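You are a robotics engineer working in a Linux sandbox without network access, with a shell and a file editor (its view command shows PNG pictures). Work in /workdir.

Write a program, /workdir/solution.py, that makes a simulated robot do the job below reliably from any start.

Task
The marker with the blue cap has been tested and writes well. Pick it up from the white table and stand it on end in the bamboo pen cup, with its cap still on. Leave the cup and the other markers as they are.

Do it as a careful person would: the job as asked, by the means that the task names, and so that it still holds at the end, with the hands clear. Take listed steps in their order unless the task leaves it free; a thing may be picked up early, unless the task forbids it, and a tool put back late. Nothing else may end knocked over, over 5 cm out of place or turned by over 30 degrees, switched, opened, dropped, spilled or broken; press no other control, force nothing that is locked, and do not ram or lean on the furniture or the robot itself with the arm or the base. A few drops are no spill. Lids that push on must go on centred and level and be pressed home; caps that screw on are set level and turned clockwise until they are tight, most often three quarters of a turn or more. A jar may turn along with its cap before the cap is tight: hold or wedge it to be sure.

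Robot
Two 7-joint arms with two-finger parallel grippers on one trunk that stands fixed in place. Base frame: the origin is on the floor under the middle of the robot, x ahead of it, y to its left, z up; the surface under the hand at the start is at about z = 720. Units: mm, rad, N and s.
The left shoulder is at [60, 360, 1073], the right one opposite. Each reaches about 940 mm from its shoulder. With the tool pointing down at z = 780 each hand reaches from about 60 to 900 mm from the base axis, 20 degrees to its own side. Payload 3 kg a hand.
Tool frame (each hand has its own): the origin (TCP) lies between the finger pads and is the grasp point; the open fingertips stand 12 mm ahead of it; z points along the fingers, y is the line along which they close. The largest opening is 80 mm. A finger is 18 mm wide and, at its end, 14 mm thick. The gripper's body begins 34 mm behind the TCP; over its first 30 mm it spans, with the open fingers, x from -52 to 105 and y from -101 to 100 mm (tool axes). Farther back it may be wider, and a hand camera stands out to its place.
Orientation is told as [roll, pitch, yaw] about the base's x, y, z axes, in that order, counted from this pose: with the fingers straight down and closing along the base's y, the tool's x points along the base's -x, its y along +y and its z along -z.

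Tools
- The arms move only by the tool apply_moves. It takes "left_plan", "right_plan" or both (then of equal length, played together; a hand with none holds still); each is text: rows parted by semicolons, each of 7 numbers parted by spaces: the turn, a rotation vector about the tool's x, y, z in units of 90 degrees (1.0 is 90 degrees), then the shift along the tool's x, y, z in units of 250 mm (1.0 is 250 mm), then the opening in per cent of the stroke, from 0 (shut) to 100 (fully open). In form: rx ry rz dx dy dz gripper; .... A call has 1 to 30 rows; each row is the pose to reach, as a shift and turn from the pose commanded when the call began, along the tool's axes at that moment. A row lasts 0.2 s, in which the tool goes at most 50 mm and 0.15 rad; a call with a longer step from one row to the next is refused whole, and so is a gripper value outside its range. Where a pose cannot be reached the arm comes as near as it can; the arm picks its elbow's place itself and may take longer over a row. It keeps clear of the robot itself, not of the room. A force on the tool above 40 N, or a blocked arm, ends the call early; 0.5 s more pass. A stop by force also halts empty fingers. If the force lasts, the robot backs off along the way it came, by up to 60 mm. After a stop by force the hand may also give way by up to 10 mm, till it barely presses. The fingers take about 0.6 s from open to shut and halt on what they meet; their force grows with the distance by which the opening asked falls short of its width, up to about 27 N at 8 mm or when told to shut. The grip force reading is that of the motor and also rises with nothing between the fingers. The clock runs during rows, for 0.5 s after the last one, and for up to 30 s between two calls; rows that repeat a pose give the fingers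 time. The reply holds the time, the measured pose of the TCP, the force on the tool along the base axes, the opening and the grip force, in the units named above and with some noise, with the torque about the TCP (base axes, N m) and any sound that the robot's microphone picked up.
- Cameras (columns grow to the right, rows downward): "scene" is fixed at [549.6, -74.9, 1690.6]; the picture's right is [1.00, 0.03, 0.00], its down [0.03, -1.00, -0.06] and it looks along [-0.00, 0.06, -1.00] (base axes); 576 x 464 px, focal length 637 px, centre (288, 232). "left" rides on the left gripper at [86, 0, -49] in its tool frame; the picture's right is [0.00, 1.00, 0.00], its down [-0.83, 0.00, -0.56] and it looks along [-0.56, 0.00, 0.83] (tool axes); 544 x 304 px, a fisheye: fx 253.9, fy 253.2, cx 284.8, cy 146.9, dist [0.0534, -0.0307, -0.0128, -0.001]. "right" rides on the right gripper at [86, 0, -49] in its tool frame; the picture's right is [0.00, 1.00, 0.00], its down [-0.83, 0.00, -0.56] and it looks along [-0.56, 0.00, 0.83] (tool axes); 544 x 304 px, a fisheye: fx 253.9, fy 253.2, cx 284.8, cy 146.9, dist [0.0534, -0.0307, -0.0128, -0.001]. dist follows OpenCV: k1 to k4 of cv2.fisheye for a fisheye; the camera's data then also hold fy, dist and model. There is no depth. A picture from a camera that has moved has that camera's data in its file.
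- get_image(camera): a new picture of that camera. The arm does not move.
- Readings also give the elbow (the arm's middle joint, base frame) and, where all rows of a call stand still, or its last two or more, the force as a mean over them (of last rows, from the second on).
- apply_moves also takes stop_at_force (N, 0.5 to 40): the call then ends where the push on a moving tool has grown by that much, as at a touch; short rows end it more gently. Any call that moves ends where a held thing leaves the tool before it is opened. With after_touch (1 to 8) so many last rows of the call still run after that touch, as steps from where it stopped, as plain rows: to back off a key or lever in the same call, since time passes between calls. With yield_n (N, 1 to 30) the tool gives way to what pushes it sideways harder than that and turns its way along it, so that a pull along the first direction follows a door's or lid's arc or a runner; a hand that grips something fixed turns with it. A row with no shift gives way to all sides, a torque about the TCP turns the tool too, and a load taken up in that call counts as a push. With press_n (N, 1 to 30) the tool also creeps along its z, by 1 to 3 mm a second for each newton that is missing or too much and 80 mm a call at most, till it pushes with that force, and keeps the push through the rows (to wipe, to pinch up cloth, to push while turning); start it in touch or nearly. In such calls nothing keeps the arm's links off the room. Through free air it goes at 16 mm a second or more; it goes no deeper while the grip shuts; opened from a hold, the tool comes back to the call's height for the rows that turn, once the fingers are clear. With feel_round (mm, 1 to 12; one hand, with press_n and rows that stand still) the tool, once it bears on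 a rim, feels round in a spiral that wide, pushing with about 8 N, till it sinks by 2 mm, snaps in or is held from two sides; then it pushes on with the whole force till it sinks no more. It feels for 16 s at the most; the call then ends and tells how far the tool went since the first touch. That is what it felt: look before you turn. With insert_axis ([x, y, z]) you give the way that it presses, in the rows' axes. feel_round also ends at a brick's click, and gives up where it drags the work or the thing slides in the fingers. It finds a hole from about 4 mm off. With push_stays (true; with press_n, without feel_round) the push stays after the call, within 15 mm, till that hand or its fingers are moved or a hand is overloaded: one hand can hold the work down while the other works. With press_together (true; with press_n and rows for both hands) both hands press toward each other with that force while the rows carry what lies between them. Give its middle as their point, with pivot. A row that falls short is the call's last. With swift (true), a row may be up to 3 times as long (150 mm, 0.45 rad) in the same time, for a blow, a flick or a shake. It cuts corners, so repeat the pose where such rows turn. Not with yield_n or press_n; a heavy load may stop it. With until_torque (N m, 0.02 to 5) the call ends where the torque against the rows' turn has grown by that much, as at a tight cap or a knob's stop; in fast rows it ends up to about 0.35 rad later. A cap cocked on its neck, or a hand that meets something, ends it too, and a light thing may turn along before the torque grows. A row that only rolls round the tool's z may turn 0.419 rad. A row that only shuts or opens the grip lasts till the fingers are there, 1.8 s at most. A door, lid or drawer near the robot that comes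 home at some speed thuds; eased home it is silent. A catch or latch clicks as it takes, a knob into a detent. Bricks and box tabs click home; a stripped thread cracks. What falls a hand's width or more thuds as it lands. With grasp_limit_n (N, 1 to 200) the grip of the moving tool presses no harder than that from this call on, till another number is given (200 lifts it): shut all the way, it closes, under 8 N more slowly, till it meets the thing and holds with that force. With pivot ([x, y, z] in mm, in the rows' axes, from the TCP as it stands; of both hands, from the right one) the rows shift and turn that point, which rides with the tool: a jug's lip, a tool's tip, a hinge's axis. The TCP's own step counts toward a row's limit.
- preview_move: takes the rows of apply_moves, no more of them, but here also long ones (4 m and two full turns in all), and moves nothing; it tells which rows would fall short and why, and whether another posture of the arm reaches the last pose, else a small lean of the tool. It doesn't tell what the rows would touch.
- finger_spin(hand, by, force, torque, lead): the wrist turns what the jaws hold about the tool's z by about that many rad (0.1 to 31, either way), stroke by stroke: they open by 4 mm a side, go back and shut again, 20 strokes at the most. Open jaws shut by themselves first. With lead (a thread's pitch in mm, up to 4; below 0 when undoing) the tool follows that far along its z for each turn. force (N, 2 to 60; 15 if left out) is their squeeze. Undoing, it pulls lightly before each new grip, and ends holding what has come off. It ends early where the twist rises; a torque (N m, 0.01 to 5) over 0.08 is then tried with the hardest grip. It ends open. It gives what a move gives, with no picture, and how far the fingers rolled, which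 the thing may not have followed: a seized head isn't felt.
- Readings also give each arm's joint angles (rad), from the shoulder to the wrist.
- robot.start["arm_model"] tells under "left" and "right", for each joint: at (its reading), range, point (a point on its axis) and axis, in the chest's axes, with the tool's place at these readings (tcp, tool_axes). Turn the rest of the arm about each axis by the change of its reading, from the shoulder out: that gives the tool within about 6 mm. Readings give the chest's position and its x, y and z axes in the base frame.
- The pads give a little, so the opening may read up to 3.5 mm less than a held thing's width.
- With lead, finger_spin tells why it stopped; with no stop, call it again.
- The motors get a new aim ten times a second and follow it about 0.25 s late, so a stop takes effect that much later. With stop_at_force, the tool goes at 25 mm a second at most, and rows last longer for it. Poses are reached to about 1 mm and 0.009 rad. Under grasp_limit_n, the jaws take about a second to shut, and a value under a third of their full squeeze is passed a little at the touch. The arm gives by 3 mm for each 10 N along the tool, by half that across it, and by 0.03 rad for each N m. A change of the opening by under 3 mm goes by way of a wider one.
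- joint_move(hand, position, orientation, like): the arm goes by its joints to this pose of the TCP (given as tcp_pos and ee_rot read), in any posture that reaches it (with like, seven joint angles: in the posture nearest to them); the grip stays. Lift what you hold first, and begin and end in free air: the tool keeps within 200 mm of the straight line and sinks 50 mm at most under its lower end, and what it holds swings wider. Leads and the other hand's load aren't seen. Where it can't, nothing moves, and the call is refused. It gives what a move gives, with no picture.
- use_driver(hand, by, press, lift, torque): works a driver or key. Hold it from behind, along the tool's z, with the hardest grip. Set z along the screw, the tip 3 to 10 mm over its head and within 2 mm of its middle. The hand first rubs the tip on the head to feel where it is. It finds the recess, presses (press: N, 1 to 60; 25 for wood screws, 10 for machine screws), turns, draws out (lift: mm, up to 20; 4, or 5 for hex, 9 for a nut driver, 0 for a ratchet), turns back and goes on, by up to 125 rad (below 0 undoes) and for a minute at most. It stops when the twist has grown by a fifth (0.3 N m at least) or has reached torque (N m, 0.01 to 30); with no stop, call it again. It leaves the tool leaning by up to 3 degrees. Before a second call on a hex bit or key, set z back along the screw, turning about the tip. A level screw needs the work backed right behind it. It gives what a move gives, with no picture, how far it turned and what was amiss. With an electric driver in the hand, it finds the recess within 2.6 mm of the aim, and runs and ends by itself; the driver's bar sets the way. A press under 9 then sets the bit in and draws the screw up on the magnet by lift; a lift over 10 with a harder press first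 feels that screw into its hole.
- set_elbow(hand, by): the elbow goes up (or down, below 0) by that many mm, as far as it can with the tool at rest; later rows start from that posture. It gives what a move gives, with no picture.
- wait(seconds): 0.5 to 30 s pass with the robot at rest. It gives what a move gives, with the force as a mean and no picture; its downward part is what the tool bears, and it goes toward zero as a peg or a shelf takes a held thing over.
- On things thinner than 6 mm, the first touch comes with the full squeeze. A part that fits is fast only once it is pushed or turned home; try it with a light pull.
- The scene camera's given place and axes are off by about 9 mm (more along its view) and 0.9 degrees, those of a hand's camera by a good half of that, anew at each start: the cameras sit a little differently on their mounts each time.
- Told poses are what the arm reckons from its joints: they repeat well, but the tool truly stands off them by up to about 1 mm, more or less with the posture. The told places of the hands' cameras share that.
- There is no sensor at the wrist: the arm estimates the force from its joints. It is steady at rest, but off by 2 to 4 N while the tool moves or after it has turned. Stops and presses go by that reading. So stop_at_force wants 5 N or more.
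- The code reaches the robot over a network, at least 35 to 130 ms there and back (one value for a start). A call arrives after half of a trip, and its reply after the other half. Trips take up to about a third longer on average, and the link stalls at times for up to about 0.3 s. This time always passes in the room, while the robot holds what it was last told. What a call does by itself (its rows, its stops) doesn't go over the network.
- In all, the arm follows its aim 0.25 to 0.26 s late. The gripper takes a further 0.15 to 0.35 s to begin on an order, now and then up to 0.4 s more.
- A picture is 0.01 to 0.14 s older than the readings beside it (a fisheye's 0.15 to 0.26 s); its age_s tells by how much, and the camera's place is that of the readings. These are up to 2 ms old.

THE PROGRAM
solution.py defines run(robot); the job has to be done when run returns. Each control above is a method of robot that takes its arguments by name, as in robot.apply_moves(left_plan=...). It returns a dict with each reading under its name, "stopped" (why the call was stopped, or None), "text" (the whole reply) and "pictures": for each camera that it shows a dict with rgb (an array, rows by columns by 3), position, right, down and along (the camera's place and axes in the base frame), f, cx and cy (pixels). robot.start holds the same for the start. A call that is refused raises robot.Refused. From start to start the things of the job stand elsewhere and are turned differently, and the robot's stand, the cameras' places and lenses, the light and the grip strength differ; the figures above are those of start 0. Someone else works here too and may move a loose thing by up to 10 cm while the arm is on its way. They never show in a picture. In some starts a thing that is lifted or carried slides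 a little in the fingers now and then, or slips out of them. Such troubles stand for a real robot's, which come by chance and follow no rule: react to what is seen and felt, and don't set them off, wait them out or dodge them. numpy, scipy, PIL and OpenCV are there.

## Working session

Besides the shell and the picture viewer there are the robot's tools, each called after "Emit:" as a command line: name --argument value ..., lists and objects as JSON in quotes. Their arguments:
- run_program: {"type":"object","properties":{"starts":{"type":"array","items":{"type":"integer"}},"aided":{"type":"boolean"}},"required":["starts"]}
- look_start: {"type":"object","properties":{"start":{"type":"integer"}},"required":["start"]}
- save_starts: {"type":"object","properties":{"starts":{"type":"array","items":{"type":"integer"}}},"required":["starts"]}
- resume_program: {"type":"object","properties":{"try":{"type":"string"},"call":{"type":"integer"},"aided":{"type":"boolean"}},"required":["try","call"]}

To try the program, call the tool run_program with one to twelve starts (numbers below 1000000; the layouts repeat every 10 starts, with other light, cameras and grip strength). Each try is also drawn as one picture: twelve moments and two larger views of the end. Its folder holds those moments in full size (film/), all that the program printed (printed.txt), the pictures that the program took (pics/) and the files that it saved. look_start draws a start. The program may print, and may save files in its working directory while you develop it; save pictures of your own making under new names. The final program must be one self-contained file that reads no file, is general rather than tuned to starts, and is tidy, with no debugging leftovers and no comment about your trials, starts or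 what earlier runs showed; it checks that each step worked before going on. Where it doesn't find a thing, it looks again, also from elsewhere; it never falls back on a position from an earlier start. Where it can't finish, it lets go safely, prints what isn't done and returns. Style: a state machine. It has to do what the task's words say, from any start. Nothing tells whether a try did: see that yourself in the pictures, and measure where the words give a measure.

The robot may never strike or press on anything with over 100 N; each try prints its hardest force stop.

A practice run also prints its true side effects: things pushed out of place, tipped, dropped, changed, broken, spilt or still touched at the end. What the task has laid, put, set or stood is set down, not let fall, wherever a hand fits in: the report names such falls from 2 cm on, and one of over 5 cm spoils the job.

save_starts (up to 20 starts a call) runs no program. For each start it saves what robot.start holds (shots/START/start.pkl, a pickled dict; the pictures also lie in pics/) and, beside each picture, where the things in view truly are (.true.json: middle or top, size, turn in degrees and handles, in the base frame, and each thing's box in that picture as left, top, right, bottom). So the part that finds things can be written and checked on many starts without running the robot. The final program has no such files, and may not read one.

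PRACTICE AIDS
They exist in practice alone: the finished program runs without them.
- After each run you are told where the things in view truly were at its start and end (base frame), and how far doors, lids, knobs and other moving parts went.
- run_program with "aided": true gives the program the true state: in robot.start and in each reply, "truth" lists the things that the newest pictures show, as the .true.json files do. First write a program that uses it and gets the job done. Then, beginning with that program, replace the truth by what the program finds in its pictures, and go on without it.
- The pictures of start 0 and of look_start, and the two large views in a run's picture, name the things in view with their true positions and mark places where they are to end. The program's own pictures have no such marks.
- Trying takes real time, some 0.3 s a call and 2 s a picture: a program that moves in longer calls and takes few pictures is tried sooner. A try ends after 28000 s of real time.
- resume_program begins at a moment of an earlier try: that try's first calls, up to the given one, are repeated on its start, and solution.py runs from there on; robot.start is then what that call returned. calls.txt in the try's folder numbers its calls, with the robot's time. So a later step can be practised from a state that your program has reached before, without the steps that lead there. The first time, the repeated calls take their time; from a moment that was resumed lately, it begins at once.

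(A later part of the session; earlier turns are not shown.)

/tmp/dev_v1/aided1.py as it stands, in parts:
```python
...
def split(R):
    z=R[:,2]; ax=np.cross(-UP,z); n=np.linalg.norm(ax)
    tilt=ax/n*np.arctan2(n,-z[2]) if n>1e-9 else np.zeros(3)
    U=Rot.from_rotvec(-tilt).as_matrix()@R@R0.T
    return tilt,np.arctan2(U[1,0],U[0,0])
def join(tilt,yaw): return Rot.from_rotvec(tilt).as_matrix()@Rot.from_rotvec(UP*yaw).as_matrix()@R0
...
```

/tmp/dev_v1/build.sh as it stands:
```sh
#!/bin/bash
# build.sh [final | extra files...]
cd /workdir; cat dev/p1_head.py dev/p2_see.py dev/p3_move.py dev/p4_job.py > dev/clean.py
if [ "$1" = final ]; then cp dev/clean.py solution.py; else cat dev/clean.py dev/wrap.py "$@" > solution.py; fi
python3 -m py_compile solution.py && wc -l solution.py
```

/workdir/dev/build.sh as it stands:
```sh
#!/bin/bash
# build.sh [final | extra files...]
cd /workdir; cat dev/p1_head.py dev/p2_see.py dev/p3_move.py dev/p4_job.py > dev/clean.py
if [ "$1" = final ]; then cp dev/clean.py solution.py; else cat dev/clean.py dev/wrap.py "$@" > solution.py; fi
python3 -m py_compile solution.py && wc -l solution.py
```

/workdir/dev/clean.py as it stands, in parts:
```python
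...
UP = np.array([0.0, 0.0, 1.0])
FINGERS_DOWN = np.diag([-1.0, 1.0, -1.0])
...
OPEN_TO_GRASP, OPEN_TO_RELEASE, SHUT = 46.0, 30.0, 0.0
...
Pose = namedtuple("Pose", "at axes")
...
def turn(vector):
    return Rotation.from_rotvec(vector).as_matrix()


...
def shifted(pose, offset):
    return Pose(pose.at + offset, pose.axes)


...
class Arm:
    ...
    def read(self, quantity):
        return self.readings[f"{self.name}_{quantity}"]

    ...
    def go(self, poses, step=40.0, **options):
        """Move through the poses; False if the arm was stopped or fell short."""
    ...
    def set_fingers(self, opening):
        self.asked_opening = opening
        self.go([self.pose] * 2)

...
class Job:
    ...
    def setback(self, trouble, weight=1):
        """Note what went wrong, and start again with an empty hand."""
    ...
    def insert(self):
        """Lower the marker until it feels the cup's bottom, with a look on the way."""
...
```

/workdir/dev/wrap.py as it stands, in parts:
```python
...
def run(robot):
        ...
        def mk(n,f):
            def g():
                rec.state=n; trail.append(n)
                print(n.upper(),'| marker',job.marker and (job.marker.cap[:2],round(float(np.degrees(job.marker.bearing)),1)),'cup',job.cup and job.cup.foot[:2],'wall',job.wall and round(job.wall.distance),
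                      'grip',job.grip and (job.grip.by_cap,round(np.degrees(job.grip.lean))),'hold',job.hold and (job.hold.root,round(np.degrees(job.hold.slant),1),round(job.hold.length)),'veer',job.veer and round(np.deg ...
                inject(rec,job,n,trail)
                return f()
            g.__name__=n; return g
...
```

Emit:
run_program --starts '[39,40,41,42,43,44,45,46,47,48,49,50]' --aided true

```text
start 39: the program ran to its end; ended at 69 s after 52 calls; force stops 0; side effects: none; picture: runs/013_start39/film.png
truly, at the start (base frame, mm): marker middle [584.0, 0.0, 728.0], turned -90.0 degrees; pen cup middle [810.0, 56.0, 773.0], turned 59.0 degrees; refill pot cap middle [555.0, -225.0, 772.0], turned -2.0 degrees; refill pot cap middle [560.0, -305.0, 772.0], turned -16.0 degrees; refill pot cap middle [550.0, -385.0, 772.0], turned -32.0 degrees; ink refill pot middle [555.0, -225.0, 748.0], turned -2.0 degrees; ink refill pot middle [560.0, -305.0, 748.0], turned -16.0 degrees; ruler middle [538.0, 290.0, 721.0], turned -88.0 degrees; ink refill pot middle [550.0, -385.0, 748.0], turned -32.0 degrees; marker cap middle [669.0, -315.0, 729.0], turned -30.0 degrees; marker middle [697.0, -267.0, 728.0], turned -30.0 degrees; marker cap middle [606.0, 438.0, 729.0], turned -70.0 degrees; paper strip middle [781.0, 276.0, 724.0], its own corners [[632.0, 322.0, 720.0], [633.0, 229.0, 738.0], [930.0, 232.0, 733.0], [929.0, 326.0, 720.0]], 100% lying open; marker middle [658.0, 457.0, 728.0], turned -70.0 degrees; marker cap middle [699.0, 500.0, 729.0], turned -90.0 degrees; marker cap middle [529.0, 0.0, 729.0], turned -90.0 degrees
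truly, at the end (base frame, mm): marker middle [814.0, 57.0, 795.0], turned 120.0 degrees; pen cup middle [810.0, 56.0, 773.0], turned 59.0 degrees; marker cap middle [814.0, 57.0, 850.0], turned 120.0 degrees; paper strip middle [781.0, 276.0, 724.0], its own corners [[632.0, 322.0, 720.0], [633.0, 229.0, 738.0], [930.0, 232.0, 733.0], [929.0, 326.0, 720.0]], 100% lying open; ruler middle [538.0, 290.0, 721.0], turned -88.0 degrees; marker cap middle [606.0, 438.0, 729.0], turned -70.0 degrees; marker middle [658.0, 457.0, 728.0], turned -70.0 degrees; marker cap middle [699.0, 500.0, 729.0], turned -90.0 degrees; refill pot cap middle [555.0, -225.0, 772.0], turned -2.0 degrees; marker middle [754.0, 500.0, 728.0], turned -90.0 degrees; marker middle [697.0, -267.0, 728.0], turned -30.0 degrees; ink refill pot middle [555.0, -225.0, 748.0], turned -2.0 degrees; refill pot cap middle [560.0, -305.0, 772.0], turned -16.0 degrees; marker cap middle [669.0, -315.0, 729.0], turned -30.0 degrees; edge clip middle [986.0, 358.0, 711.0], turned -90.0 degrees; ink refill pot middle [560.0, -305.0, 748.0], turned -16.0 degrees
The blue marker stands in the pen cup.

start 40: the program ran to its end; ended at 62 s after 51 calls; force stops 0; side effects: none; picture: runs/013_start40/film.png
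truly, at the start (base frame, mm): marker middle [534.0, 0.0, 728.0], turned -90.0 degrees; pen cup middle [735.0, -34.0, 773.0], turned 11.0 degrees; refill pot cap middle [510.0, -305.0, 772.0], turned -16.0 degrees; refill pot cap middle [505.0, -225.0, 772.0], turned -2.0 degrees; refill pot cap middle [500.0, -385.0, 772.0], turned -32.0 degrees; ink refill pot middle [510.0, -305.0, 748.0], turned -16.0 degrees; marker cap middle [619.0, -315.0, 729.0], turned -30.0 degrees; marker middle [647.0, -267.0, 728.0], turned -30.0 degrees; ink refill pot middle [505.0, -225.0, 748.0], turned -2.0 degrees; ink refill pot middle [500.0, -385.0, 748.0], turned -32.0 degrees; paper strip middle [731.0, 276.0, 724.0], its own corners [[582.0, 322.0, 720.0], [583.0, 229.0, 738.0], [880.0, 232.0, 733.0], [879.0, 326.0, 720.0]], 100% lying open; ruler middle [488.0, 290.0, 721.0], turned -88.0 degrees; marker cap middle [479.0, 0.0, 729.0], turned -90.0 degrees
truly, at the end (base frame, mm): marker middle [733.0, -28.0, 795.0], turned 68.0 degrees; pen cup middle [735.0, -34.0, 773.0], turned 11.0 degrees; marker cap middle [733.0, -28.0, 850.0], turned 68.0 degrees; refill pot cap middle [505.0, -225.0, 772.0], turned -2.0 degrees; marker middle [647.0, -267.0, 728.0], turned -30.0 degrees; refill pot cap middle [510.0, -305.0, 772.0], turned -16.0 degrees; marker cap middle [619.0, -315.0, 729.0], turned -30.0 degrees; ink refill pot middle [505.0, -225.0, 748.0], turned -2.0 degrees; ink refill pot middle [510.0, -305.0, 748.0], turned -16.0 degrees; refill pot cap middle [500.0, -385.0, 772.0], turned -32.0 degrees; ink refill pot middle [500.0, -385.0, 748.0], turned -32.0 degrees; paper strip middle [731.0, 276.0, 724.0], its own corners [[582.0, 322.0, 720.0], [583.0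, 229.0, 738.0], [880.0, 232.0, 733.0], [879.0, 326.0, 720.0]], 100% lying open; ruler middle [488.0, 290.0, 721.0], turned -88.0 degrees; marker cap middle [556.0, 438.0, 729.0], turned -70.0 degrees; marker middle [608.0, 457.0, 728.0], turned -70.0 degrees
The blue marker stands in the pen cup.

start 41: the program ran to its end; ended at 63 s after 51 calls; force stops 0; side effects: none; picture: runs/013_start41/film.png
truly, at the start (base frame, mm): marker middle [534.0, 50.0, 728.0], turned -90.0 degrees; pen cup middle [716.0, 171.0, 773.0], turned -113.0 degrees; refill pot cap middle [505.0, -175.0, 772.0], turned -2.0 degrees; refill pot cap middle [510.0, -255.0, 772.0], turned -16.0 degrees; ink refill pot middle [505.0, -175.0, 748.0], turned -2.0 degrees; ink refill pot middle [510.0, -255.0, 748.0], turned -16.0 degrees; marker middle [647.0, -217.0, 728.0], turned -30.0 degrees; refill pot cap middle [500.0, -335.0, 772.0], turned -32.0 degrees; marker cap middle [479.0, 50.0, 729.0], turned -90.0 degrees; marker cap middle [619.0, -265.0, 729.0], turned -30.0 degrees; ruler middle [488.0, 340.0, 721.0], turned -88.0 degrees; ink refill pot middle [500.0, -335.0, 748.0], turned -32.0 degrees; paper strip middle [731.0, 326.0, 724.0], its own corners [[582.0, 372.0, 720.0], [583.0, 279.0, 738.0], [880.0, 282.0, 733.0], [879.0, 376.0, 720.0]], 100% lying open; marker cap middle [556.0, 489.0, 729.0], turned -70.0 degrees
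truly, at the end (base frame, mm): marker middle [714.0, 173.0, 795.0], turned 131.0 degrees; pen cup middle [716.0, 171.0, 773.0], turned -113.0 degrees; marker cap middle [714.0, 173.0, 850.0], turned 131.0 degrees; marker cap middle [556.0, 489.0, 729.0], turned -70.0 degrees; ruler middle [488.0, 340.0, 721.0], turned -88.0 degrees; marker middle [608.0, 508.0, 728.0], turned -70.0 degrees; paper strip middle [731.0, 326.0, 724.0], its own corners [[582.0, 372.0, 720.0], [583.0, 279.0, 738.0], [880.0, 282.0, 733.0], [879.0, 376.0, 720.0]], 100% lying open; marker cap middle [649.0, 550.0, 729.0], turned -90.0 degrees; marker middle [704.0, 550.0, 728.0], turned -90.0 degrees; marker cap middle [541.0, 618.0, 732.0], turned 2.0 degrees; refill pot cap middle [505.0, -175.0, 772.0], turned -2.0 degrees; ink refill pot middle [505.0, -175.0, 748.0], turned -2.0 degrees; marker middle [647.0, -217.0, 728.0], turned -30.0 degrees; marker middle [508.0, 667.0, 731.0], turned -2.0 degrees; tray of untested markers middle [525.0, 670.0, 727.0], turned -90.0 degrees; marker middle [541.0, 673.0, 731.0], turned 2.0 degrees
The blue marker stands in the pen cup.

start 42: the program ran to its end; ended at 61 s after 52 calls; force stops 0; side effects: none; picture: runs/013_start42/film.png
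truly, at the start (base frame, mm): marker middle [534.0, -50.0, 728.0], turned -90.0 degrees; pen cup middle [717.0, -104.0, 773.0], turned 22.0 degrees; refill pot cap middle [510.0, -355.0, 772.0], turned -16.0 degrees; refill pot cap middle [505.0, -275.0, 772.0], turned -2.0 degrees; refill pot cap middle [500.0, -435.0, 772.0], turned -32.0 degrees; ink refill pot middle [510.0, -355.0, 748.0], turned -16.0 degrees; ink refill pot middle [505.0, -275.0, 748.0], turned -2.0 degrees; marker cap middle [479.0, -50.0, 729.0], turned -90.0 degrees; ink refill pot middle [500.0, -435.0, 748.0], turned -32.0 degrees; ruler middle [488.0, 240.0, 721.0], turned -88.0 degrees; marker cap middle [619.0, -365.0, 729.0], turned -30.0 degrees; marker middle [647.0, -317.0, 728.0], turned -30.0 degrees
truly, at the end (base frame, mm): marker middle [721.0, -97.0, 795.0], turned 43.0 degrees; pen cup middle [717.0, -104.0, 773.0], turned 22.0 degrees; refill pot cap middle [505.0, -275.0, 772.0], turned -2.0 degrees; refill pot cap middle [510.0, -355.0, 772.0], turned -16.0 degrees; marker cap middle [721.0, -97.0, 850.0], turned 43.0 degrees; marker middle [647.0, -317.0, 728.0], turned -30.0 degrees; marker cap middle [619.0, -365.0, 729.0], turned -30.0 degrees; ink refill pot middle [505.0, -275.0, 748.0], turned -2.0 degrees; ink refill pot middle [510.0, -355.0, 748.0], turned -16.0 degrees; refill pot cap middle [500.0, -435.0, 772.0], turned -32.0 degrees; ink refill pot middle [500.0, -435.0, 748.0], turned -32.0 degrees; paper strip middle [731.0, 226.0, 724.0], its own corners [[582.0, 272.0, 720.0], [583.0, 179.0, 738.0], [880.0, 182.0, 733.0], [879.0, 276.0, 720.0]], 100% lying open; ruler middle [488.0, 240.0, 721.0], turned -88.0 degrees; marker cap middle [556.0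, 388.0, 729.0], turned -70.0 degrees
The blue marker stands in the pen cup.

start 43: the program ran to its end; ended at 61 s after 51 calls; force stops 0; side effects: none; picture: runs/013_start43/film.png
truly, at the start (base frame, mm): marker middle [534.0, -50.0, 728.0], turned -90.0 degrees; pen cup middle [752.0, 41.0, 773.0], turned -124.0 degrees; refill pot cap middle [505.0, -275.0, 772.0], turned -2.0 degrees; refill pot cap middle [510.0, -355.0, 772.0], turned -16.0 degrees; ink refill pot middle [505.0, -275.0, 748.0], turned -2.0 degrees; paper strip middle [731.0, 226.0, 724.0], its own corners [[582.0, 272.0, 720.0], [583.0, 179.0, 738.0], [880.0, 182.0, 733.0], [879.0, 276.0, 720.0]], 100% lying open; ruler middle [488.0, 240.0, 721.0], turned -88.0 degrees; ink refill pot middle [510.0, -355.0, 748.0], turned -16.0 degrees; marker cap middle [556.0, 388.0, 729.0], turned -70.0 degrees; marker cap middle [479.0, -50.0, 729.0], turned -90.0 degrees; refill pot cap middle [500.0, -435.0, 772.0], turned -32.0 degrees; marker middle [608.0, 407.0, 728.0], turned -70.0 degrees; marker middle [647.0, -317.0, 728.0], turned -30.0 degrees; marker cap middle [619.0, -365.0, 729.0], turned -30.0 degrees; marker cap middle [649.0, 450.0, 729.0], turned -90.0 degrees; ink refill pot middle [500.0, -435.0, 748.0], turned -32.0 degrees
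truly, at the end (base frame, mm): marker middle [749.0, 40.0, 795.0], turned 124.0 degrees; pen cup middle [752.0, 41.0, 773.0], turned -124.0 degrees; marker cap middle [749.0, 40.0, 850.0], turned 124.0 degrees; paper strip middle [731.0, 226.0, 724.0], its own corners [[582.0, 272.0, 720.0], [583.0, 179.0, 738.0], [880.0, 182.0, 733.0], [879.0, 276.0, 720.0]], 100% lying open; ruler middle [488.0, 240.0, 721.0], turned -88.0 degrees; marker cap middle [556.0, 388.0, 729.0], turned -70.0 degrees; marker middle [608.0, 407.0, 728.0], turned -70.0 degrees; marker cap middle [649.0, 450.0, 729.0], turned -90.0 degrees; marker middle [704.0, 450.0, 728.0], turned -90.0 degrees; refill pot cap middle [505.0, -275.0, 772.0], turned -2.0 degrees; marker middle [647.0, -317.0, 728.0], turned -30.0 degrees; ink refill pot middle [505.0, -275.0, 748.0], turned -2.0 degrees; marker cap middle [541.0, 518.0, 732.0], turned 2.0 degrees; refill pot cap middle [510.0, -355.0, 772.0], turned -16.0 degrees; edge clip middle [936.0, 308.0, 711.0], turned -90.0 degrees; ink refill pot middle [510.0, -355.0, 748.0], turned -16.0 degrees
The blue marker stands in the pen cup.

start 44: the program ran to its end; ended at 61 s after 52 calls; force stops 0; side effects: none; picture: runs/013_start44/film.png
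truly, at the start (base frame, mm): marker middle [534.0, 50.0, 728.0], turned -90.0 degrees; pen cup middle [822.0, -117.0, 773.0], turned -20.0 degrees; marker cap middle [479.0, 50.0, 729.0], turned -90.0 degrees; refill pot cap middle [510.0, -255.0, 772.0], turned -16.0 degrees; refill pot cap middle [500.0, -335.0, 772.0], turned -32.0 degrees; ruler middle [488.0, 340.0, 721.0], turned -88.0 degrees; refill pot cap middle [505.0, -175.0, 772.0], turned -2.0 degrees; marker cap middle [619.0, -265.0, 729.0], turned -30.0 degrees; ink refill pot middle [510.0, -255.0, 748.0], turned -16.0 degrees; ink refill pot middle [500.0, -335.0, 748.0], turned -32.0 degrees; marker middle [647.0, -217.0, 728.0], turned -30.0 degrees; ink refill pot middle [505.0, -175.0, 748.0], turned -2.0 degrees; paper strip middle [731.0, 326.0, 724.0], its own corners [[582.0, 372.0, 720.0], [583.0, 279.0, 738.0], [880.0, 282.0, 733.0], [879.0, 376.0, 720.0]], 100% lying open
truly, at the end (base frame, mm): marker middle [821.0, -117.0, 795.0], turned 111.0 degrees; pen cup middle [822.0, -117.0, 773.0], turned -20.0 degrees; marker cap middle [821.0, -117.0, 850.0], turned 111.0 degrees; marker middle [647.0, -217.0, 728.0], turned -30.0 degrees; marker cap middle [619.0, -265.0, 729.0], turned -30.0 degrees; refill pot cap middle [510.0, -255.0, 772.0], turned -16.0 degrees; refill pot cap middle [505.0, -175.0, 772.0], turned -2.0 degrees; ink refill pot middle [510.0, -255.0, 748.0], turned -16.0 degrees; refill pot cap middle [500.0, -335.0, 772.0], turned -32.0 degrees; ink refill pot middle [505.0, -175.0, 748.0], turned -2.0 degrees; paper strip middle [731.0, 326.0, 724.0], its own corners [[582.0, 372.0, 720.0], [583.0, 279.0, 738.0], [880.0, 282.0, 733.0], [879.0, 376.0,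 720.0]], 100% lying open; ink refill pot middle [500.0, -335.0, 748.0], turned -32.0 degrees; ruler middle [488.0, 340.0, 721.0], turned -88.0 degrees
The blue marker stands in the pen cup.

start 45: the program ran to its end; ended at 64 s after 51 calls; force stops 0; side effects: none; picture: runs/013_start45/film.png
truly, at the start (base frame, mm): marker middle [534.0, 0.0, 728.0], turned -90.0 degrees; pen cup middle [893.0, -9.0, 773.0], turned -101.0 degrees; refill pot cap middle [505.0, -225.0, 772.0], turned -2.0 degrees; refill pot cap middle [510.0, -305.0, 772.0], turned -16.0 degrees; refill pot cap middle [500.0, -385.0, 772.0], turned -32.0 degrees; ink refill pot middle [505.0, -225.0, 748.0], turned -2.0 degrees; ink refill pot middle [510.0, -305.0, 748.0], turned -16.0 degrees; ink refill pot middle [500.0, -385.0, 748.0], turned -32.0 degrees; marker cap middle [619.0, -315.0, 729.0], turned -30.0 degrees; marker middle [647.0, -267.0, 728.0], turned -30.0 degrees; ruler middle [488.0, 290.0, 721.0], turned -88.0 degrees; marker cap middle [479.0, 0.0, 729.0], turned -90.0 degrees; paper strip middle [731.0, 276.0, 724.0], its own corners [[582.0, 322.0, 720.0], [583.0, 229.0, 738.0], [880.0, 232.0, 733.0], [879.0, 326.0, 720.0]], 100% lying open; marker cap middle [556.0, 439.0, 729.0], turned -70.0 degrees
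truly, at the end (base frame, mm): marker middle [882.0, -15.0, 795.0], turned 112.0 degrees; pen cup middle [893.0, -9.0, 773.0], turned -101.0 degrees; marker cap middle [882.0, -15.0, 850.0], turned 112.0 degrees; paper strip middle [731.0, 276.0, 724.0], its own corners [[582.0, 322.0, 720.0], [583.0, 229.0, 738.0], [880.0, 232.0, 733.0], [879.0, 326.0, 720.0]], 100% lying open; marker middle [647.0, -267.0, 728.0], turned -30.0 degrees; edge clip middle [936.0, 358.0, 711.0], turned -90.0 degrees; marker cap middle [619.0, -315.0, 729.0], turned -30.0 degrees; refill pot cap middle [505.0, -225.0, 772.0], turned -2.0 degrees; ruler middle [488.0, 290.0, 721.0], turned -88.0 degrees; marker middle [608.0, 458.0, 728.0], turned -70.0 degrees; ink refill pot middle [505.0, -225.0, 748.0], turned -2.0 degrees; marker middle [704.0, 500.0, 728.0], turned -90.0 degrees; refill pot cap middle [510.0, -305.0, 772.0], turned -16.0 degrees; marker cap middle [556.0, 439.0, 729.0], turned -70.0 degrees; ink refill pot middle [510.0, -305.0, 748.0], turned -16.0 degrees; refill pot cap middle [500.0, -385.0, 772.0], turned -32.0 degrees
The blue marker stands in the pen cup.

start 46: the program ran to its end; ended at 61 s after 51 calls; force stops 0; side effects: none; picture: runs/013_start46/film.png
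truly, at the start (base frame, mm): marker middle [584.0, 50.0, 728.0], turned -90.0 degrees; pen cup middle [817.0, -26.0, 773.0], turned -111.0 degrees; refill pot cap middle [560.0, -255.0, 772.0], turned -16.0 degrees; refill pot cap middle [555.0, -175.0, 772.0], turned -2.0 degrees; refill pot cap middle [550.0, -335.0, 772.0], turned -32.0 degrees; ink refill pot middle [560.0, -255.0, 748.0], turned -16.0 degrees; ink refill pot middle [555.0, -175.0, 748.0], turned -2.0 degrees; ink refill pot middle [550.0, -335.0, 748.0], turned -32.0 degrees; marker cap middle [529.0, 50.0, 729.0], turned -90.0 degrees; marker cap middle [669.0, -265.0, 729.0], turned -30.0 degrees; ruler middle [538.0, 340.0, 721.0], turned -88.0 degrees; marker middle [697.0, -217.0, 728.0], turned -30.0 degrees
truly, at the end (base frame, mm): marker middle [817.0, -24.0, 795.0], turned 66.0 degrees; pen cup middle [817.0, -26.0, 773.0], turned -111.0 degrees; marker cap middle [817.0, -24.0, 850.0], turned 66.0 degrees; marker middle [697.0, -217.0, 728.0], turned -30.0 degrees; marker cap middle [669.0, -265.0, 729.0], turned -30.0 degrees; refill pot cap middle [560.0, -255.0, 772.0], turned -16.0 degrees; refill pot cap middle [555.0, -175.0, 772.0], turned -2.0 degrees; ink refill pot middle [560.0, -255.0, 748.0], turned -16.0 degrees; ink refill pot middle [555.0, -175.0, 748.0], turned -2.0 degrees; paper strip middle [781.0, 326.0, 724.0], its own corners [[632.0, 372.0, 720.0], [633.0, 279.0, 738.0], [930.0, 282.0, 733.0], [929.0, 376.0, 720.0]], 100% lying open; ruler middle [538.0, 340.0, 721.0], turned -88.0 degrees
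The blue marker stands in the pen cup.

start 47: the program ran to its end; ended at 58 s after 50 calls; force stops 0; side effects: none; picture: runs/013_start47/film.png
truly, at the start (base frame, mm): marker middle [534.0, 50.0, 728.0], turned -90.0 degrees; pen cup middle [706.0, 142.0, 773.0], turned -13.0 degrees; ruler middle [488.0, 340.0, 721.0], turned -88.0 degrees; marker cap middle [479.0, 50.0, 729.0], turned -90.0 degrees; refill pot cap middle [510.0, -255.0, 772.0], turned -16.0 degrees; refill pot cap middle [505.0, -175.0, 772.0], turned -2.0 degrees; marker middle [647.0, -217.0, 728.0], turned -30.0 degrees; refill pot cap middle [500.0, -335.0, 772.0], turned -32.0 degrees; marker cap middle [556.0, 488.0, 729.0], turned -70.0 degrees; marker cap middle [619.0, -265.0, 729.0], turned -30.0 degrees; ink refill pot middle [510.0, -255.0, 748.0], turned -16.0 degrees; ink refill pot middle [505.0, -175.0, 748.0], turned -2.0 degrees; paper strip middle [731.0, 326.0, 724.0], its own corners [[582.0, 372.0, 720.0], [583.0, 279.0, 738.0], [880.0, 282.0, 733.0], [879.0, 376.0, 720.0]], 100% lying open; ink refill pot middle [500.0, -335.0, 748.0], turned -32.0 degrees; marker middle [608.0, 507.0, 728.0], turned -70.0 degrees
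truly, at the end (base frame, mm): marker middle [708.0, 139.0, 795.0], turned 133.0 degrees; pen cup middle [706.0, 142.0, 773.0], turned -13.0 degrees; marker cap middle [708.0, 139.0, 850.0], turned 133.0 degrees; ruler middle [488.0, 340.0, 721.0], turned -88.0 degrees; paper strip middle [731.0, 326.0, 724.0], its own corners [[582.0, 372.0, 720.0], [583.0, 279.0, 738.0], [880.0, 282.0, 733.0], [879.0, 376.0, 720.0]], 100% lying open; marker cap middle [556.0, 488.0, 729.0], turned -70.0 degrees; marker middle [608.0, 507.0, 728.0], turned -70.0 degrees; refill pot cap middle [505.0, -175.0, 772.0], turned -2.0 degrees; marker cap middle [649.0, 550.0, 729.0], turned -90.0 degrees; ink refill pot middle [505.0, -175.0, 748.0], turned -2.0 degrees; marker middle [647.0, -217.0, 728.0], turned -30.0 degrees; marker middle [704.0, 550.0, 728.0], turned -90.0 degrees; refill pot cap middle [510.0, -255.0, 772.0], turned -16.0 degrees; marker cap middle [541.0, 618.0, 732.0], turned 2.0 degrees; marker cap middle [619.0, -265.0, 729.0], turned -30.0 degrees; ink refill pot middle [510.0, -255.0, 748.0], turned -16.0 degrees
The blue marker stands in the pen cup.

start 48: the program ran to its end; ended at 61 s after 50 calls; force stops 0; side effects: none; picture: runs/013_start48/film.png
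truly, at the start (base frame, mm): marker middle [584.0, -50.0, 728.0], turned -90.0 degrees; pen cup middle [747.0, -97.0, 773.0], turned 66.0 degrees; refill pot cap middle [555.0, -275.0, 772.0], turned -2.0 degrees; refill pot cap middle [560.0, -355.0, 772.0], turned -16.0 degrees; ink refill pot middle [555.0, -275.0, 748.0], turned -2.0 degrees; ruler middle [538.0, 240.0, 721.0], turned -88.0 degrees; refill pot cap middle [550.0, -435.0, 772.0], turned -32.0 degrees; ink refill pot middle [560.0, -355.0, 748.0], turned -16.0 degrees; ink refill pot middle [550.0, -435.0, 748.0], turned -32.0 degrees; marker cap middle [606.0, 388.0, 729.0], turned -70.0 degrees; paper strip middle [781.0, 226.0, 724.0], its own corners [[632.0, 272.0, 720.0], [633.0, 179.0, 738.0], [930.0, 182.0, 733.0], [929.0, 276.0, 720.0]], 100% lying open; marker middle [658.0, 407.0, 728.0], turned -70.0 degrees; marker cap middle [669.0, -365.0, 729.0], turned -30.0 degrees; marker middle [697.0, -317.0, 728.0], turned -30.0 degrees; marker cap middle [529.0, -50.0, 729.0], turned -90.0 degrees; marker cap middle [699.0, 450.0, 729.0], turned -90.0 degrees
truly, at the end (base frame, mm): marker middle [747.0, -97.0, 795.0], turned 53.0 degrees; pen cup middle [747.0, -97.0, 773.0], turned 66.0 degrees; refill pot cap middle [555.0, -275.0, 772.0], turned -2.0 degrees; refill pot cap middle [560.0, -355.0, 772.0], turned -16.0 degrees; marker cap middle [747.0, -97.0, 850.0], turned 53.0 degrees; ink refill pot middle [555.0, -275.0, 748.0], turned -2.0 degrees; ink refill pot middle [560.0, -355.0, 748.0], turned -16.0 degrees; marker middle [697.0, -317.0, 728.0], turned -30.0 degrees; marker cap middle [669.0, -365.0, 729.0], turned -30.0 degrees; refill pot cap middle [550.0, -435.0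, 772.0], turned -32.0 degrees; ink refill pot middle [550.0, -435.0, 748.0], turned -32.0 degrees; paper strip middle [781.0, 226.0, 724.0], its own corners [[632.0, 272.0, 720.0], [633.0, 179.0, 738.0], [930.0, 182.0, 733.0], [929.0, 276.0, 720.0]], 100% lying open; ruler middle [538.0, 240.0, 721.0], turned -88.0 degrees; marker cap middle [606.0, 388.0, 729.0], turned -70.0 degrees
The blue marker stands in the pen cup.

start 49: the program ran to its end; ended at 65 s after 51 calls; force stops 0; side effects: none; picture: runs/013_start49/film.png
truly, at the start (base frame, mm): marker middle [584.0, 0.0, 728.0], turned -90.0 degrees; pen cup middle [810.0, 56.0, 773.0], turned 59.0 degrees; refill pot cap middle [555.0, -225.0, 772.0], turned -2.0 degrees; refill pot cap middle [560.0, -305.0, 772.0], turned -16.0 degrees; ink refill pot middle [555.0, -225.0, 748.0], turned -2.0 degrees; ruler middle [538.0, 290.0, 721.0], turned -88.0 degrees; ink refill pot middle [560.0, -305.0, 748.0], turned -16.0 degrees; refill pot cap middle [550.0, -385.0, 772.0], turned -32.0 degrees; marker cap middle [529.0, 0.0, 729.0], turned -90.0 degrees; marker cap middle [606.0, 438.0, 729.0], turned -70.0 degrees; ink refill pot middle [550.0, -385.0, 748.0], turned -32.0 degrees; marker middle [697.0, -267.0, 728.0], turned -30.0 degrees; marker cap middle [669.0, -315.0, 729.0], turned -30.0 degrees; marker middle [658.0, 457.0, 728.0], turned -70.0 degrees
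truly, at the end (base frame, mm): marker middle [811.0, 60.0, 795.0], turned 122.0 degrees; pen cup middle [810.0, 56.0, 773.0], turned 59.0 degrees; marker cap middle [811.0, 60.0, 850.0], turned 122.0 degrees; paper strip middle [781.0, 276.0, 724.0], its own corners [[632.0, 322.0, 720.0], [633.0, 229.0, 738.0], [930.0, 232.0, 733.0], [929.0, 326.0, 720.0]], 100% lying open; ruler middle [538.0, 290.0, 721.0], turned -88.0 degrees; marker middle [658.0, 457.0, 728.0], turned -70.0 degrees; marker cap middle [606.0, 438.0, 729.0], turned -70.0 degrees; marker cap middle [699.0, 500.0, 729.0], turned -90.0 degrees; refill pot cap middle [555.0, -225.0, 772.0], turned -2.0 degrees; marker middle [754.0, 500.0, 728.0], turned -90.0 degrees; marker middle [697.0, -267.0, 728.0], turned -30.0 degrees; ink refill pot middle [555.0, -225.0, 748.0], turned -2.0 degrees; refill pot cap middle [560.0, -305.0, 772.0], turned -16.0 degrees; marker cap middle [669.0, -315.0, 729.0], turned -30.0 degrees; edge clip middle [986.0, 358.0, 711.0], turned -90.0 degrees; ink refill pot middle [560.0, -305.0, 748.0], turned -16.0 degrees
The blue marker stands in the pen cup.

start 50: the program ran to its end; ended at 61 s after 51 calls; force stops 0; side effects: none; picture: runs/013_start50/film.png
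truly, at the start (base frame, mm): marker middle [534.0, 0.0, 728.0], turned -90.0 degrees; pen cup middle [735.0, -34.0, 773.0], turned 11.0 degrees; refill pot cap middle [505.0, -225.0, 772.0], turned -2.0 degrees; refill pot cap middle [510.0, -305.0, 772.0], turned -16.0 degrees; ruler middle [488.0, 290.0, 721.0], turned -88.0 degrees; marker cap middle [479.0, 0.0, 729.0], turned -90.0 degrees; refill pot cap middle [500.0, -385.0, 772.0], turned -32.0 degrees; ink refill pot middle [505.0, -225.0, 748.0], turned -2.0 degrees; ink refill pot middle [510.0, -305.0, 748.0], turned -16.0 degrees; ink refill pot middle [500.0, -385.0, 748.0], turned -32.0 degrees; paper strip middle [731.0, 276.0, 724.0], its own corners [[582.0, 322.0, 720.0], [583.0, 229.0, 738.0], [880.0, 232.0, 733.0], [879.0, 326.0, 720.0]], 100% lying open; marker cap middle [619.0, -315.0, 729.0], turned -30.0 degrees; marker cap middle [556.0, 438.0, 729.0], turned -70.0 degrees; marker middle [647.0, -267.0, 728.0], turned -30.0 degrees
truly, at the end (base frame, mm): marker middle [729.0, -28.0, 795.0], turned 61.0 degrees; pen cup middle [735.0, -34.0, 773.0], turned 11.0 degrees; marker cap middle [729.0, -28.0, 850.0], turned 61.0 degrees; refill pot cap middle [505.0, -225.0, 772.0], turned -2.0 degrees; refill pot cap middle [510.0, -305.0, 772.0], turned -16.0 degrees; marker middle [647.0, -267.0, 728.0], turned -30.0 degrees; ink refill pot middle [505.0, -225.0, 748.0], turned -2.0 degrees; marker cap middle [619.0, -315.0, 729.0], turned -30.0 degrees; ink refill pot middle [510.0, -305.0, 748.0], turned -16.0 degrees; refill pot cap middle [500.0, -385.0, 772.0], turned -32.0 degrees; ink refill pot middle [500.0, -385.0, 748.0], turned -32.0 degrees; paper strip middle [731.0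, 276.0, 724.0], its own corners [[582.0, 322.0, 720.0], [583.0, 229.0, 738.0], [880.0, 232.0, 733.0], [879.0, 326.0, 720.0]], 100% lying open; ruler middle [488.0, 290.0, 721.0], turned -88.0 degrees; marker cap middle [556.0, 438.0, 729.0], turned -70.0 degrees; marker middle [608.0, 457.0, 728.0], turned -70.0 degrees
The blue marker stands in the pen cup.
```

```bash
cd /workdir; for d in runs/013_*; do echo $d $(cat $d/trail.txt); done; cut -c1-230 runs/013_start39/notes.txt
```

```text
runs/013_start39 park survey plan approach approach grasp lift carry stage align align insert release verify finish
runs/013_start40 park survey plan approach approach grasp lift carry stage align align insert release verify finish
runs/013_start41 park survey plan approach approach grasp lift carry stage align align insert release verify finish
runs/013_start42 park survey plan approach approach grasp lift carry stage align align insert release verify finish
runs/013_start43 park survey plan approach approach grasp lift carry stage align align insert release verify finish
runs/013_start44 park survey plan approach approach grasp lift carry stage align align insert release verify finish
runs/013_start45 park survey plan approach approach grasp lift carry stage align align insert release verify finish
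runs/013_start46 park survey plan approach approach grasp lift carry stage align align insert release verify finish
runs/013_start47 park survey plan approach approach grasp lift carry stage align align insert release verify finish
runs/013_start48 park survey plan approach approach grasp lift carry stage align align insert release verify finish
runs/013_start49 park survey plan approach approach grasp lift carry stage align align insert release verify finish
runs/013_start50 park survey plan approach approach grasp lift carry stage align align insert release verify finish
PARK | marker None cup None wall None grip None hold None veer None
    preview left_plan every row is in reach
    apply_moves left t 2.3 [439.7, 330.1, 1079.3] [0.091, -0.525, -0.01, 2.569, -0.005, 1.096, 0.082] F [1.4, 0.1, 0.3] open 80.0 0.0 
    preview right_plan every row is in reach
    apply_moves right t 4.7 [439.9, -329.6, 1079.7] [0.063, -0.525, 0.014, 2.569, 0.009, 1.096, 0.072] F [-1.4, 1.1, -0.1] open 80.0 0.1 
SURVEY | marker None cup None wall None grip None hold None veer None
    picture scene 0
    picture left 1
    picture right 2
PLAN | marker (array([520.17,   5.89]), 0.2) cup [821.29  59.4 ] wall 982 grip None hold None veer None
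    preview right_plan right hand would fall short: row 6, 7, 8, 9, 10 (row 6: joint 7 at its end (1 is at the shoulder); short by 4.
    preview right_plan every row is in reach
    preview right_plan every row is in reach
    apply_moves right t 11.4 [498.1, -88.3, 933.3] [0.398, 0.045, 0.127, 2.508, -0.759, 0.311, -1.038] F [2.7, 1.0, 0.9] open 46.0 0.1 
    apply_moves right t 13.8 [522.6, 5.6, 877.2] [0.525, 0.356, 0.129, 2.21, -1.339, 0.382, -1.281] F [4.9, -1.6, 1.5] open 46.0 0.0 
APPROACH | marker (array([520.17,   5.89]), 0.2) cup [821.29  59.4 ] wall 982 grip (True, 33) hold None veer None
    picture right 3
    preview right_plan every row is in reach
    apply_moves right t 15.0 [521.7, 5.2, 876.5] [0.527, 0.354, 0.129, 2.213, -1.335, 0.386, -1.272] F [5.7, -0.1, 1.5] open 46.0 0.1 
    apply_moves right t 19.0 [522.3, 5.0, 796.8] [0.574, 0.553, 0.077, 2.112, -1.593, 0.374, -1.005] F [0.5, -0.1, 2.0] open 46.0 0.1 
APPROACH | marker (array([520.05,   5.39]), -0.4) cup [821.29  59.4 ] wall 982 grip (True, 33) hold None veer None
    picture right 4
GRASP | marker (array([518.77,   4.96]), -0.3) cup [821.29  59.4 ] wall 982 grip (True, 33) hold None veer None
    apply_moves right t 22.2 [520.1, 5.0, 741.5] [0.592, 0.691, 0.061, 2.032, -1.74, 0.379, -0.846] F [-0.2, 0.0, -0.3] open 46.0 0.0 
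    apply_moves right t 24.2 [521.0, 5.3, 735.8] [0.588, 0.709, 0.061, 2.019, -1.752, 0.37, -0.834] F [-1.4, 0.6, 0.9] open 46.0 0.0 stopped in row 7 (right hand): the force on the tool changed by as much as was asked; the command
    apply_moves right t 25.0 [521.0, 5.3, 737.0] [0.588, 0.705, 0.061, 2.021, -1.751, 0.37, -0.838] F [-0.5, -0.7, -0.6] open 46.0 0.1 
    apply_moves right t 26.7 [521.0, 5.3, 737.0] [0.588, 0.705, 0.061, 2.021, -1.749, 0.37, -0.838] F [-0.1, -0.4, -0.9] open 15.5 30.6 
    picture right 5
LIFT | marker (array([518.77,   4.96]), -0.3) cup [821.29  59.4 ] wall 982 grip (True, 33) hold (array([-4.34, -0.  ,  6.68]), np.float64(57.0), 119) veer None
    apply_moves right t 29.5 [520.6, 5.0, 975.1] [0.463, 0.133, 0.223, 2.276, -0.979, 0.459, -1.621] F [-1.5, 0.7, 1.1] open 15.5 31.4 
CARRY | marker (array([518.77,   4.96]), -0.3) cup [821.29  59.4 ] wall 982 grip (True, 33) hold (array([-4.34, -0.  ,  6.68]), np.float64(57.0), 119) veer None
    picture scene 6
    picture left 7
    preview right_plan every row is in reach
    apply_moves right t 35.3 [706.4, -66.7, 976.8] [0.216, 0.456, 0.129, 2.035, -0.553, -0.136, 0.262] F [-3.4, 2.8, -2.4] open 15.5 30.9 
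    apply_moves right t 36.3 [714.0, -70.2, 975.8] [0.166, 0.476, 0.18, 2.023, -0.499, -0.148, 0.311] F [-3.7, 6.7, -2.2] open 15.5 31.0 
STAGE | marker (array([518.77,   4.96]), -0.3) cup [803.03  54.04] wall 982 grip (True, 33) hold (array([-4.34, -0.  ,  6.68]), np.float64(57.0), 119) veer -0.0
    picture right 8
    preview left_plan every row is in reach
    apply_moves left t 40.5 [705.9, 254.5, 934.9] [0.164, 0.405, -0.098, 1.97, 1.114, 0.721, -1.918] F [-1.6, 0.1, -1.7] open 80.0 0.0 
    picture right 9
    picture left 10
    apply_moves right t 42.7 [752.6, -9.0, 976.5] [0.4, 0.628, 0.005, 1.799, -0.415, -0.183, 0.349] F [-3.2, 5.1, -3.2] open 15.5 30.7 
ALIGN | marker (array([518.77,   4.96]), -0.3) cup [811.47  54.84] wall 982 grip (True, 33) hold (array([-4.34, -0.  ,  6.68]), np.float64(57.0), 119) veer -0.0
    picture left 11
    wait right t 43.9 [752.4, -8.2, 976.6] [0.401, 0.628, 0.003, 1.799, -0.415, -0.183, 0.349] F [-2.7, 4.2, -3.8] open 15.5 31.2 
    preview right_plan every row is in reach
    apply_moves right t 45.8 [805.1, 51.7, 999.3] [0.475, 0.82, -0.023, 1.456, -0.358, -0.14, 0.349] F [-5.6, 4.7, -2.8] open 15.5 31.3 
ALIGN | marker (array([518.77,   4.96]), -0.3) cup [811.47  54.84] wall 982 grip (True, 33) hold (array([16.8 , -0.  , 18.18]), np.float64(57.0), 119) veer 0.0
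    picture left 12
    wait right t 47.1 [805.5, 51.8, 999.6] [0.473, 0.82, -0.023, 1.454, -0.358, -0.138, 0.347] F [-3.4, 3.4, -3.5] open 15.5 31.1 
    preview right_plan every row is in reach
INSERT | marker (array([518.77,   4.96]), -0.3) cup [811.47  54.84] wall 982 grip (True, 33) hold (array([17.64, -0.  , 16.86]), np.float64(57.0), 119) veer 0.0
    apply_moves right t 51.2 [807.1, 54.2, 939.5] [0.525, 0.944, -0.094, 1.403, -0.321, -0.215, 0.358] F [0.9, 0.4, -1.9] open 15.5 30.5 
    picture left 13
    wait right t 52.5 [807.1, 54.1, 939.4] [0.525, 0.944, -0.094, 1.403, -0.321, -0.215, 0.358] F [1.0, 0.5, -1.6] open 15.5 31.1 
    apply_moves right t 55.1 [807.6, 52.4, 892.3] [0.531, 1.045, -0.108, 1.351, -0.298, -0.264, 0.356] F [1.0, 0.2, 0.9] open 15.5 31.2 
    apply_moves right t 59.8 [807.8, 53.2, 859.7] [0.541, 1.126, -0.124, 1.297, -0.276, -0.286, 0.353] F [0.2, -0.3, 3.4] open 15.5 31.4 stopped in row 20 (right hand): the force on the tool changed by as much as was asked; the co
    apply_moves right t 61.4 [807.6, 53.0, 859.6] [0.546, 1.126, -0.133, 1.299, -0.269, -0.293, 0.351] F [-3.5, -1.1, 0.4] open 15.5 30.9 stopped in row 5 (right hand): the force on the tool changed by as much as was asked; the co
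RELEASE | marker (array([518.77,   4.96]), -0.3) cup [811.47  54.84] wall 982 grip (True, 33) hold (array([17.64, -0.  , 16.86]), np.float64(57.0), 119) veer 0.0
    apply_moves right t 62.8 [807.6, 53.0, 859.0] [0.548, 1.127, -0.134, 1.3, -0.267, -0.293, 0.351] F [-3.2, -0.4, -3.1] open 29.5 0.1 
    apply_moves right t 65.7 [807.3, 52.5, 939.8] [0.513, 0.939, -0.077, 1.408, -0.309, -0.208, 0.332] F [-1.3, 0.4, -4.0] open 29.5 0.0 
    apply_moves right t 68.5 [725.8, -66.0, 999.0] [0.106, 0.466, 0.264, 1.984, -0.426, -0.089, 0.225] F [-1.5, -0.4, -1.3] open 29.5 0.0 
VERIFY | marker (array([518.77,   4.96]), -0.3) cup [811.47  54.84] wall 982 grip (True, 33) hold (array([17.64, -0.  , 16.86]), np.float64(57.0), 119) veer 0.0
    picture left 14
    picture right 15
FINISH | marker (array([518.77,   4.96]), -0.3) cup [811.47  54.84] wall 982 grip (True, 33) hold (array([17.64, -0.  , 16.86]), np.float64(57.0), 119) veer 0.0
>> The blue marker stands in the pen cup.
```

View /workdir/runs/013_start39/film.png

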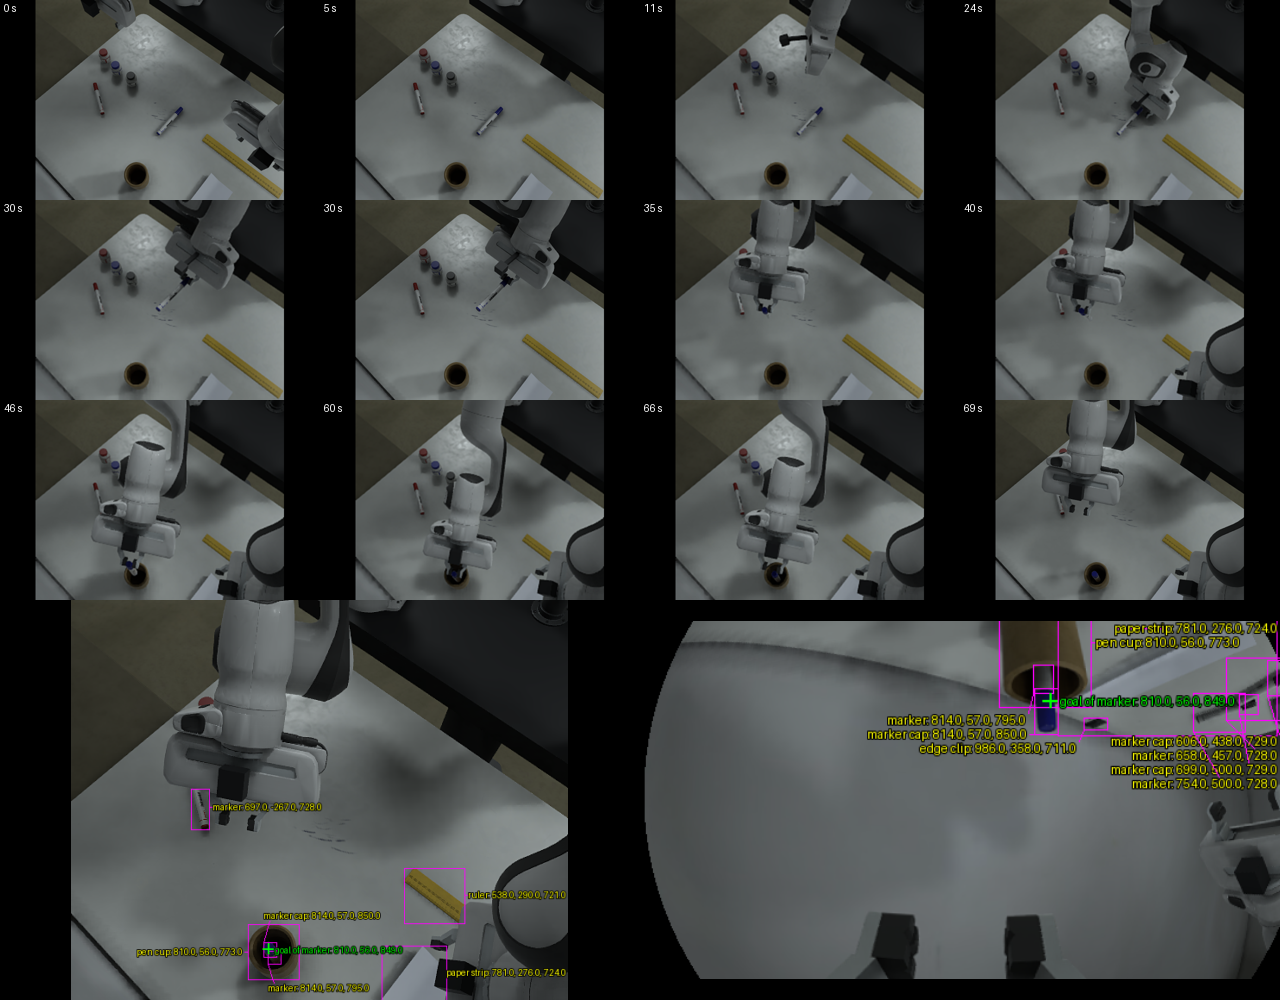

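```bash
cd /workdir; cat > dev/slides.py <<'E'
import sys,pickle,glob; sys.path.insert(0,'/workdir/dev')
from clean import *
np.set_printoptions(precision=0,suppress=True,linewidth=220)
for f in sorted(glob.glob(f'/workdir/runs/{sys.argv[1]}/log.pkl')):
    L=pickle.load(open(f,'rb')); out=[]
    for i,e in enumerate(L):
        if e['tag'] in('grasp','carry','stage','align','insert') and e['truth']:
            w=e['work']; r=e['read']; at=np.array(r[w+'_tcp_pos']); ax=Rotation.from_euler('xyz',r[w+'_ee_rot']).as_matrix()@FINGERS_DOWN
            T=e['truth']; T=T['things'] if isinstance(T,dict) else T
            ms=[np.array(t['centre']) for t in T if t['name']=='marker' and np.linalg.norm(np.array(t['centre'])-at)<90]
            if ms:
                s=f"{e['tag'][:2]}{ax.T@(ms[0]-at)}"
                if not out or out[-1]!=s: out.append(s)
    print(f.split('/')[-2],' '.join(out))
E
python3 dev/slides.py '013_*'
```

```text
013_start39 gr[49.  1. 41.] ca[49.  1. 41.] ca[50.  1. 42.] st[50.  1. 42.] al[50.  1. 42.] al[49. -0. 43.] in[50.  0. 42.]
013_start40 gr[42. -1. 38.] ca[43. -1. 38.] st[43. -0. 37.] st[43. -0. 38.] al[43. -1. 37.] al[44. -1. 38.] in[43. -1. 37.]
013_start41 gr[44. -2. 37.] ca[44. -1. 37.] ca[44. -2. 37.] st[42. -0. 37.] al[42.  1. 38.] al[43. -0. 37.] in[42.  0. 38.]
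013_start42 gr[46. -0. 40.] ca[46. -1. 40.] ca[46. -0. 40.] st[45.  1. 40.] al[46. -0. 41.] al[46.  1. 41.] in[45.  1. 40.]
013_start43 gr[43. -0. 39.] ca[43. -1. 38.] ca[44. -1. 38.] st[44. -1. 39.] st[44. -0. 38.] al[43. -1. 38.] al[44. -1. 39.] in[44. -0. 38.]
013_start44 gr[41. -0. 36.] ca[41.  0. 36.] st[41. -1. 35.] st[41. -2. 35.] al[40. -1. 35.] al[40. -2. 35.] in[41. -1. 35.]
013_start45 gr[40.  1. 36.] ca[40.  0. 34.] ca[40.  0. 35.] st[38.  0. 35.] st[39. -1. 35.] al[39. -0. 36.] al[38. -0. 35.] in[38.  0. 36.]
013_start46 gr[43. -1. 38.] ca[43. -1. 38.] ca[42. -1. 37.] st[43. -0. 38.] st[44. -0. 38.] al[44. -1. 38.] al[44. -0. 38.] in[45.  0. 38.]
013_start47 gr[39. -1. 35.] ca[40. -1. 34.] ca[39. -1. 34.] st[37. -2. 35.] al[37. -1. 35.] in[37. -1. 34.]
013_start48 gr[34.  0. 33.] ca[34.  0. 33.] st[35.  0. 32.] st[35. -0. 33.] al[36.  0. 34.] al[35.  0. 32.] in[35.  0. 33.]
013_start49 gr[41. -1. 37.] ca[41. -1. 37.] ca[42. -1. 37.] st[42. -1. 37.] st[42. -0. 37.] al[42. -0. 37.] al[42.  1. 37.] in[42. -1. 37.]
013_start50 gr[38. -0. 34.] ca[38. -0. 34.] st[38.  0. 35.] st[37.  0. 34.] al[38. -1. 35.] al[38.  0. 35.] in[38.  0. 34.]
```

```bash
cd /workdir; cat > dev/fault_mix.py <<'E'

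# ---- fault injection: one scenario a layout (aided runs only)
CUPS=[(735,-34),(716,171),(717,-104),(752,41),(822,-117),(893,-9),(817,-26),(706,142),(747,-97),(810,56)]
def _layout(rec):
    T=rec.start['truth']; T=T['things'] if isinstance(T,dict) else T
    c=[t for t in T if t['name']=='pen cup'][0]['centre']
    return int(np.argmin([np.hypot(c[0]-x,c[1]-y) for x,y in CUPS]))
def inject(rec,job,n,trail):
    if getattr(job,'_done',False): return
    kind,*a=PLAN[_layout(rec)]; arm=job.worker
    def done(): job._done=True; print('INJECT',kind,a)
    if kind=='survey' and n=='plan':
        job.marker=job.marker._replace(cap=job.marker.cap+[a[0],a[1],0]); done()
    if kind=='grasp' and n=='grasp':
        off=np.array([a[0],a[1],0.]); job.marker=job.marker._replace(cap=job.marker.cap+off); arm.go([shifted(arm.pose,off)]); done()
    if kind=='pivot' and n==a[0]:
        arm.go([arm.pose]*a[1],grasp_limit_n=a[2]); arm.go([arm.pose]*2,grasp_limit_n=200); done()
    if kind=='bend' and n=='lift':
        p=arm.pose; y=p.axes[:,1]; up=shifted(p,UP*119*np.sin(np.radians(a[0])))
        arm.set_fingers(20.); arm.go([Pose(p.at,turn(y*np.radians(a[0]))@p.axes)]); arm.set_fingers(SHUT); done()
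    if kind=='setback' and n==a[0]:
        done(); return job.setback('forced')
    if kind=='grip' and n=='plan':
        job.GRIPS=[job.GRIPS[a[0]]]; done()
    if kind=='cup' and n==a[0]:
        off=np.array([a[1],a[2],0.]); job.cup=job.cup._replace(foot=job.cup.foot+off)
        if job.watched_foot is not None: job.watched_foot=job.watched_foot+off
        if n=='insert': arm.go([shifted(arm.pose,off)])
        done()
    if kind=='blind' and n=='survey':
        globals()['find_marker']=lambda v: None; done()
    if kind=='giveup' and n==a[0]:
        done(); job.troubles+=['forced']*20; return job.setback('forced')
E
cat > dev/plan.py <<'E'
PLAN=[('survey',60,-70),('grasp',0,-24),('grasp',10,60),('pivot','carry',4,1),('setback','insert'),('grip',2),('grip',3),('cup','insert',-10,-34),('cup','insert',30,65),('blind',)]
E
python3 - <<'E'
s=open('/workdir/dev/wrap.py').read()
s=s.replace("                inject(rec,job,n,trail)\n                return f()","                return inject(rec,job,n,trail) or f()")
open('/workdir/dev/wrap.py','w').write(s)
E
dev/build.sh dev/fault_mix.py dev/plan.py
```

```text
949 solution.py
```

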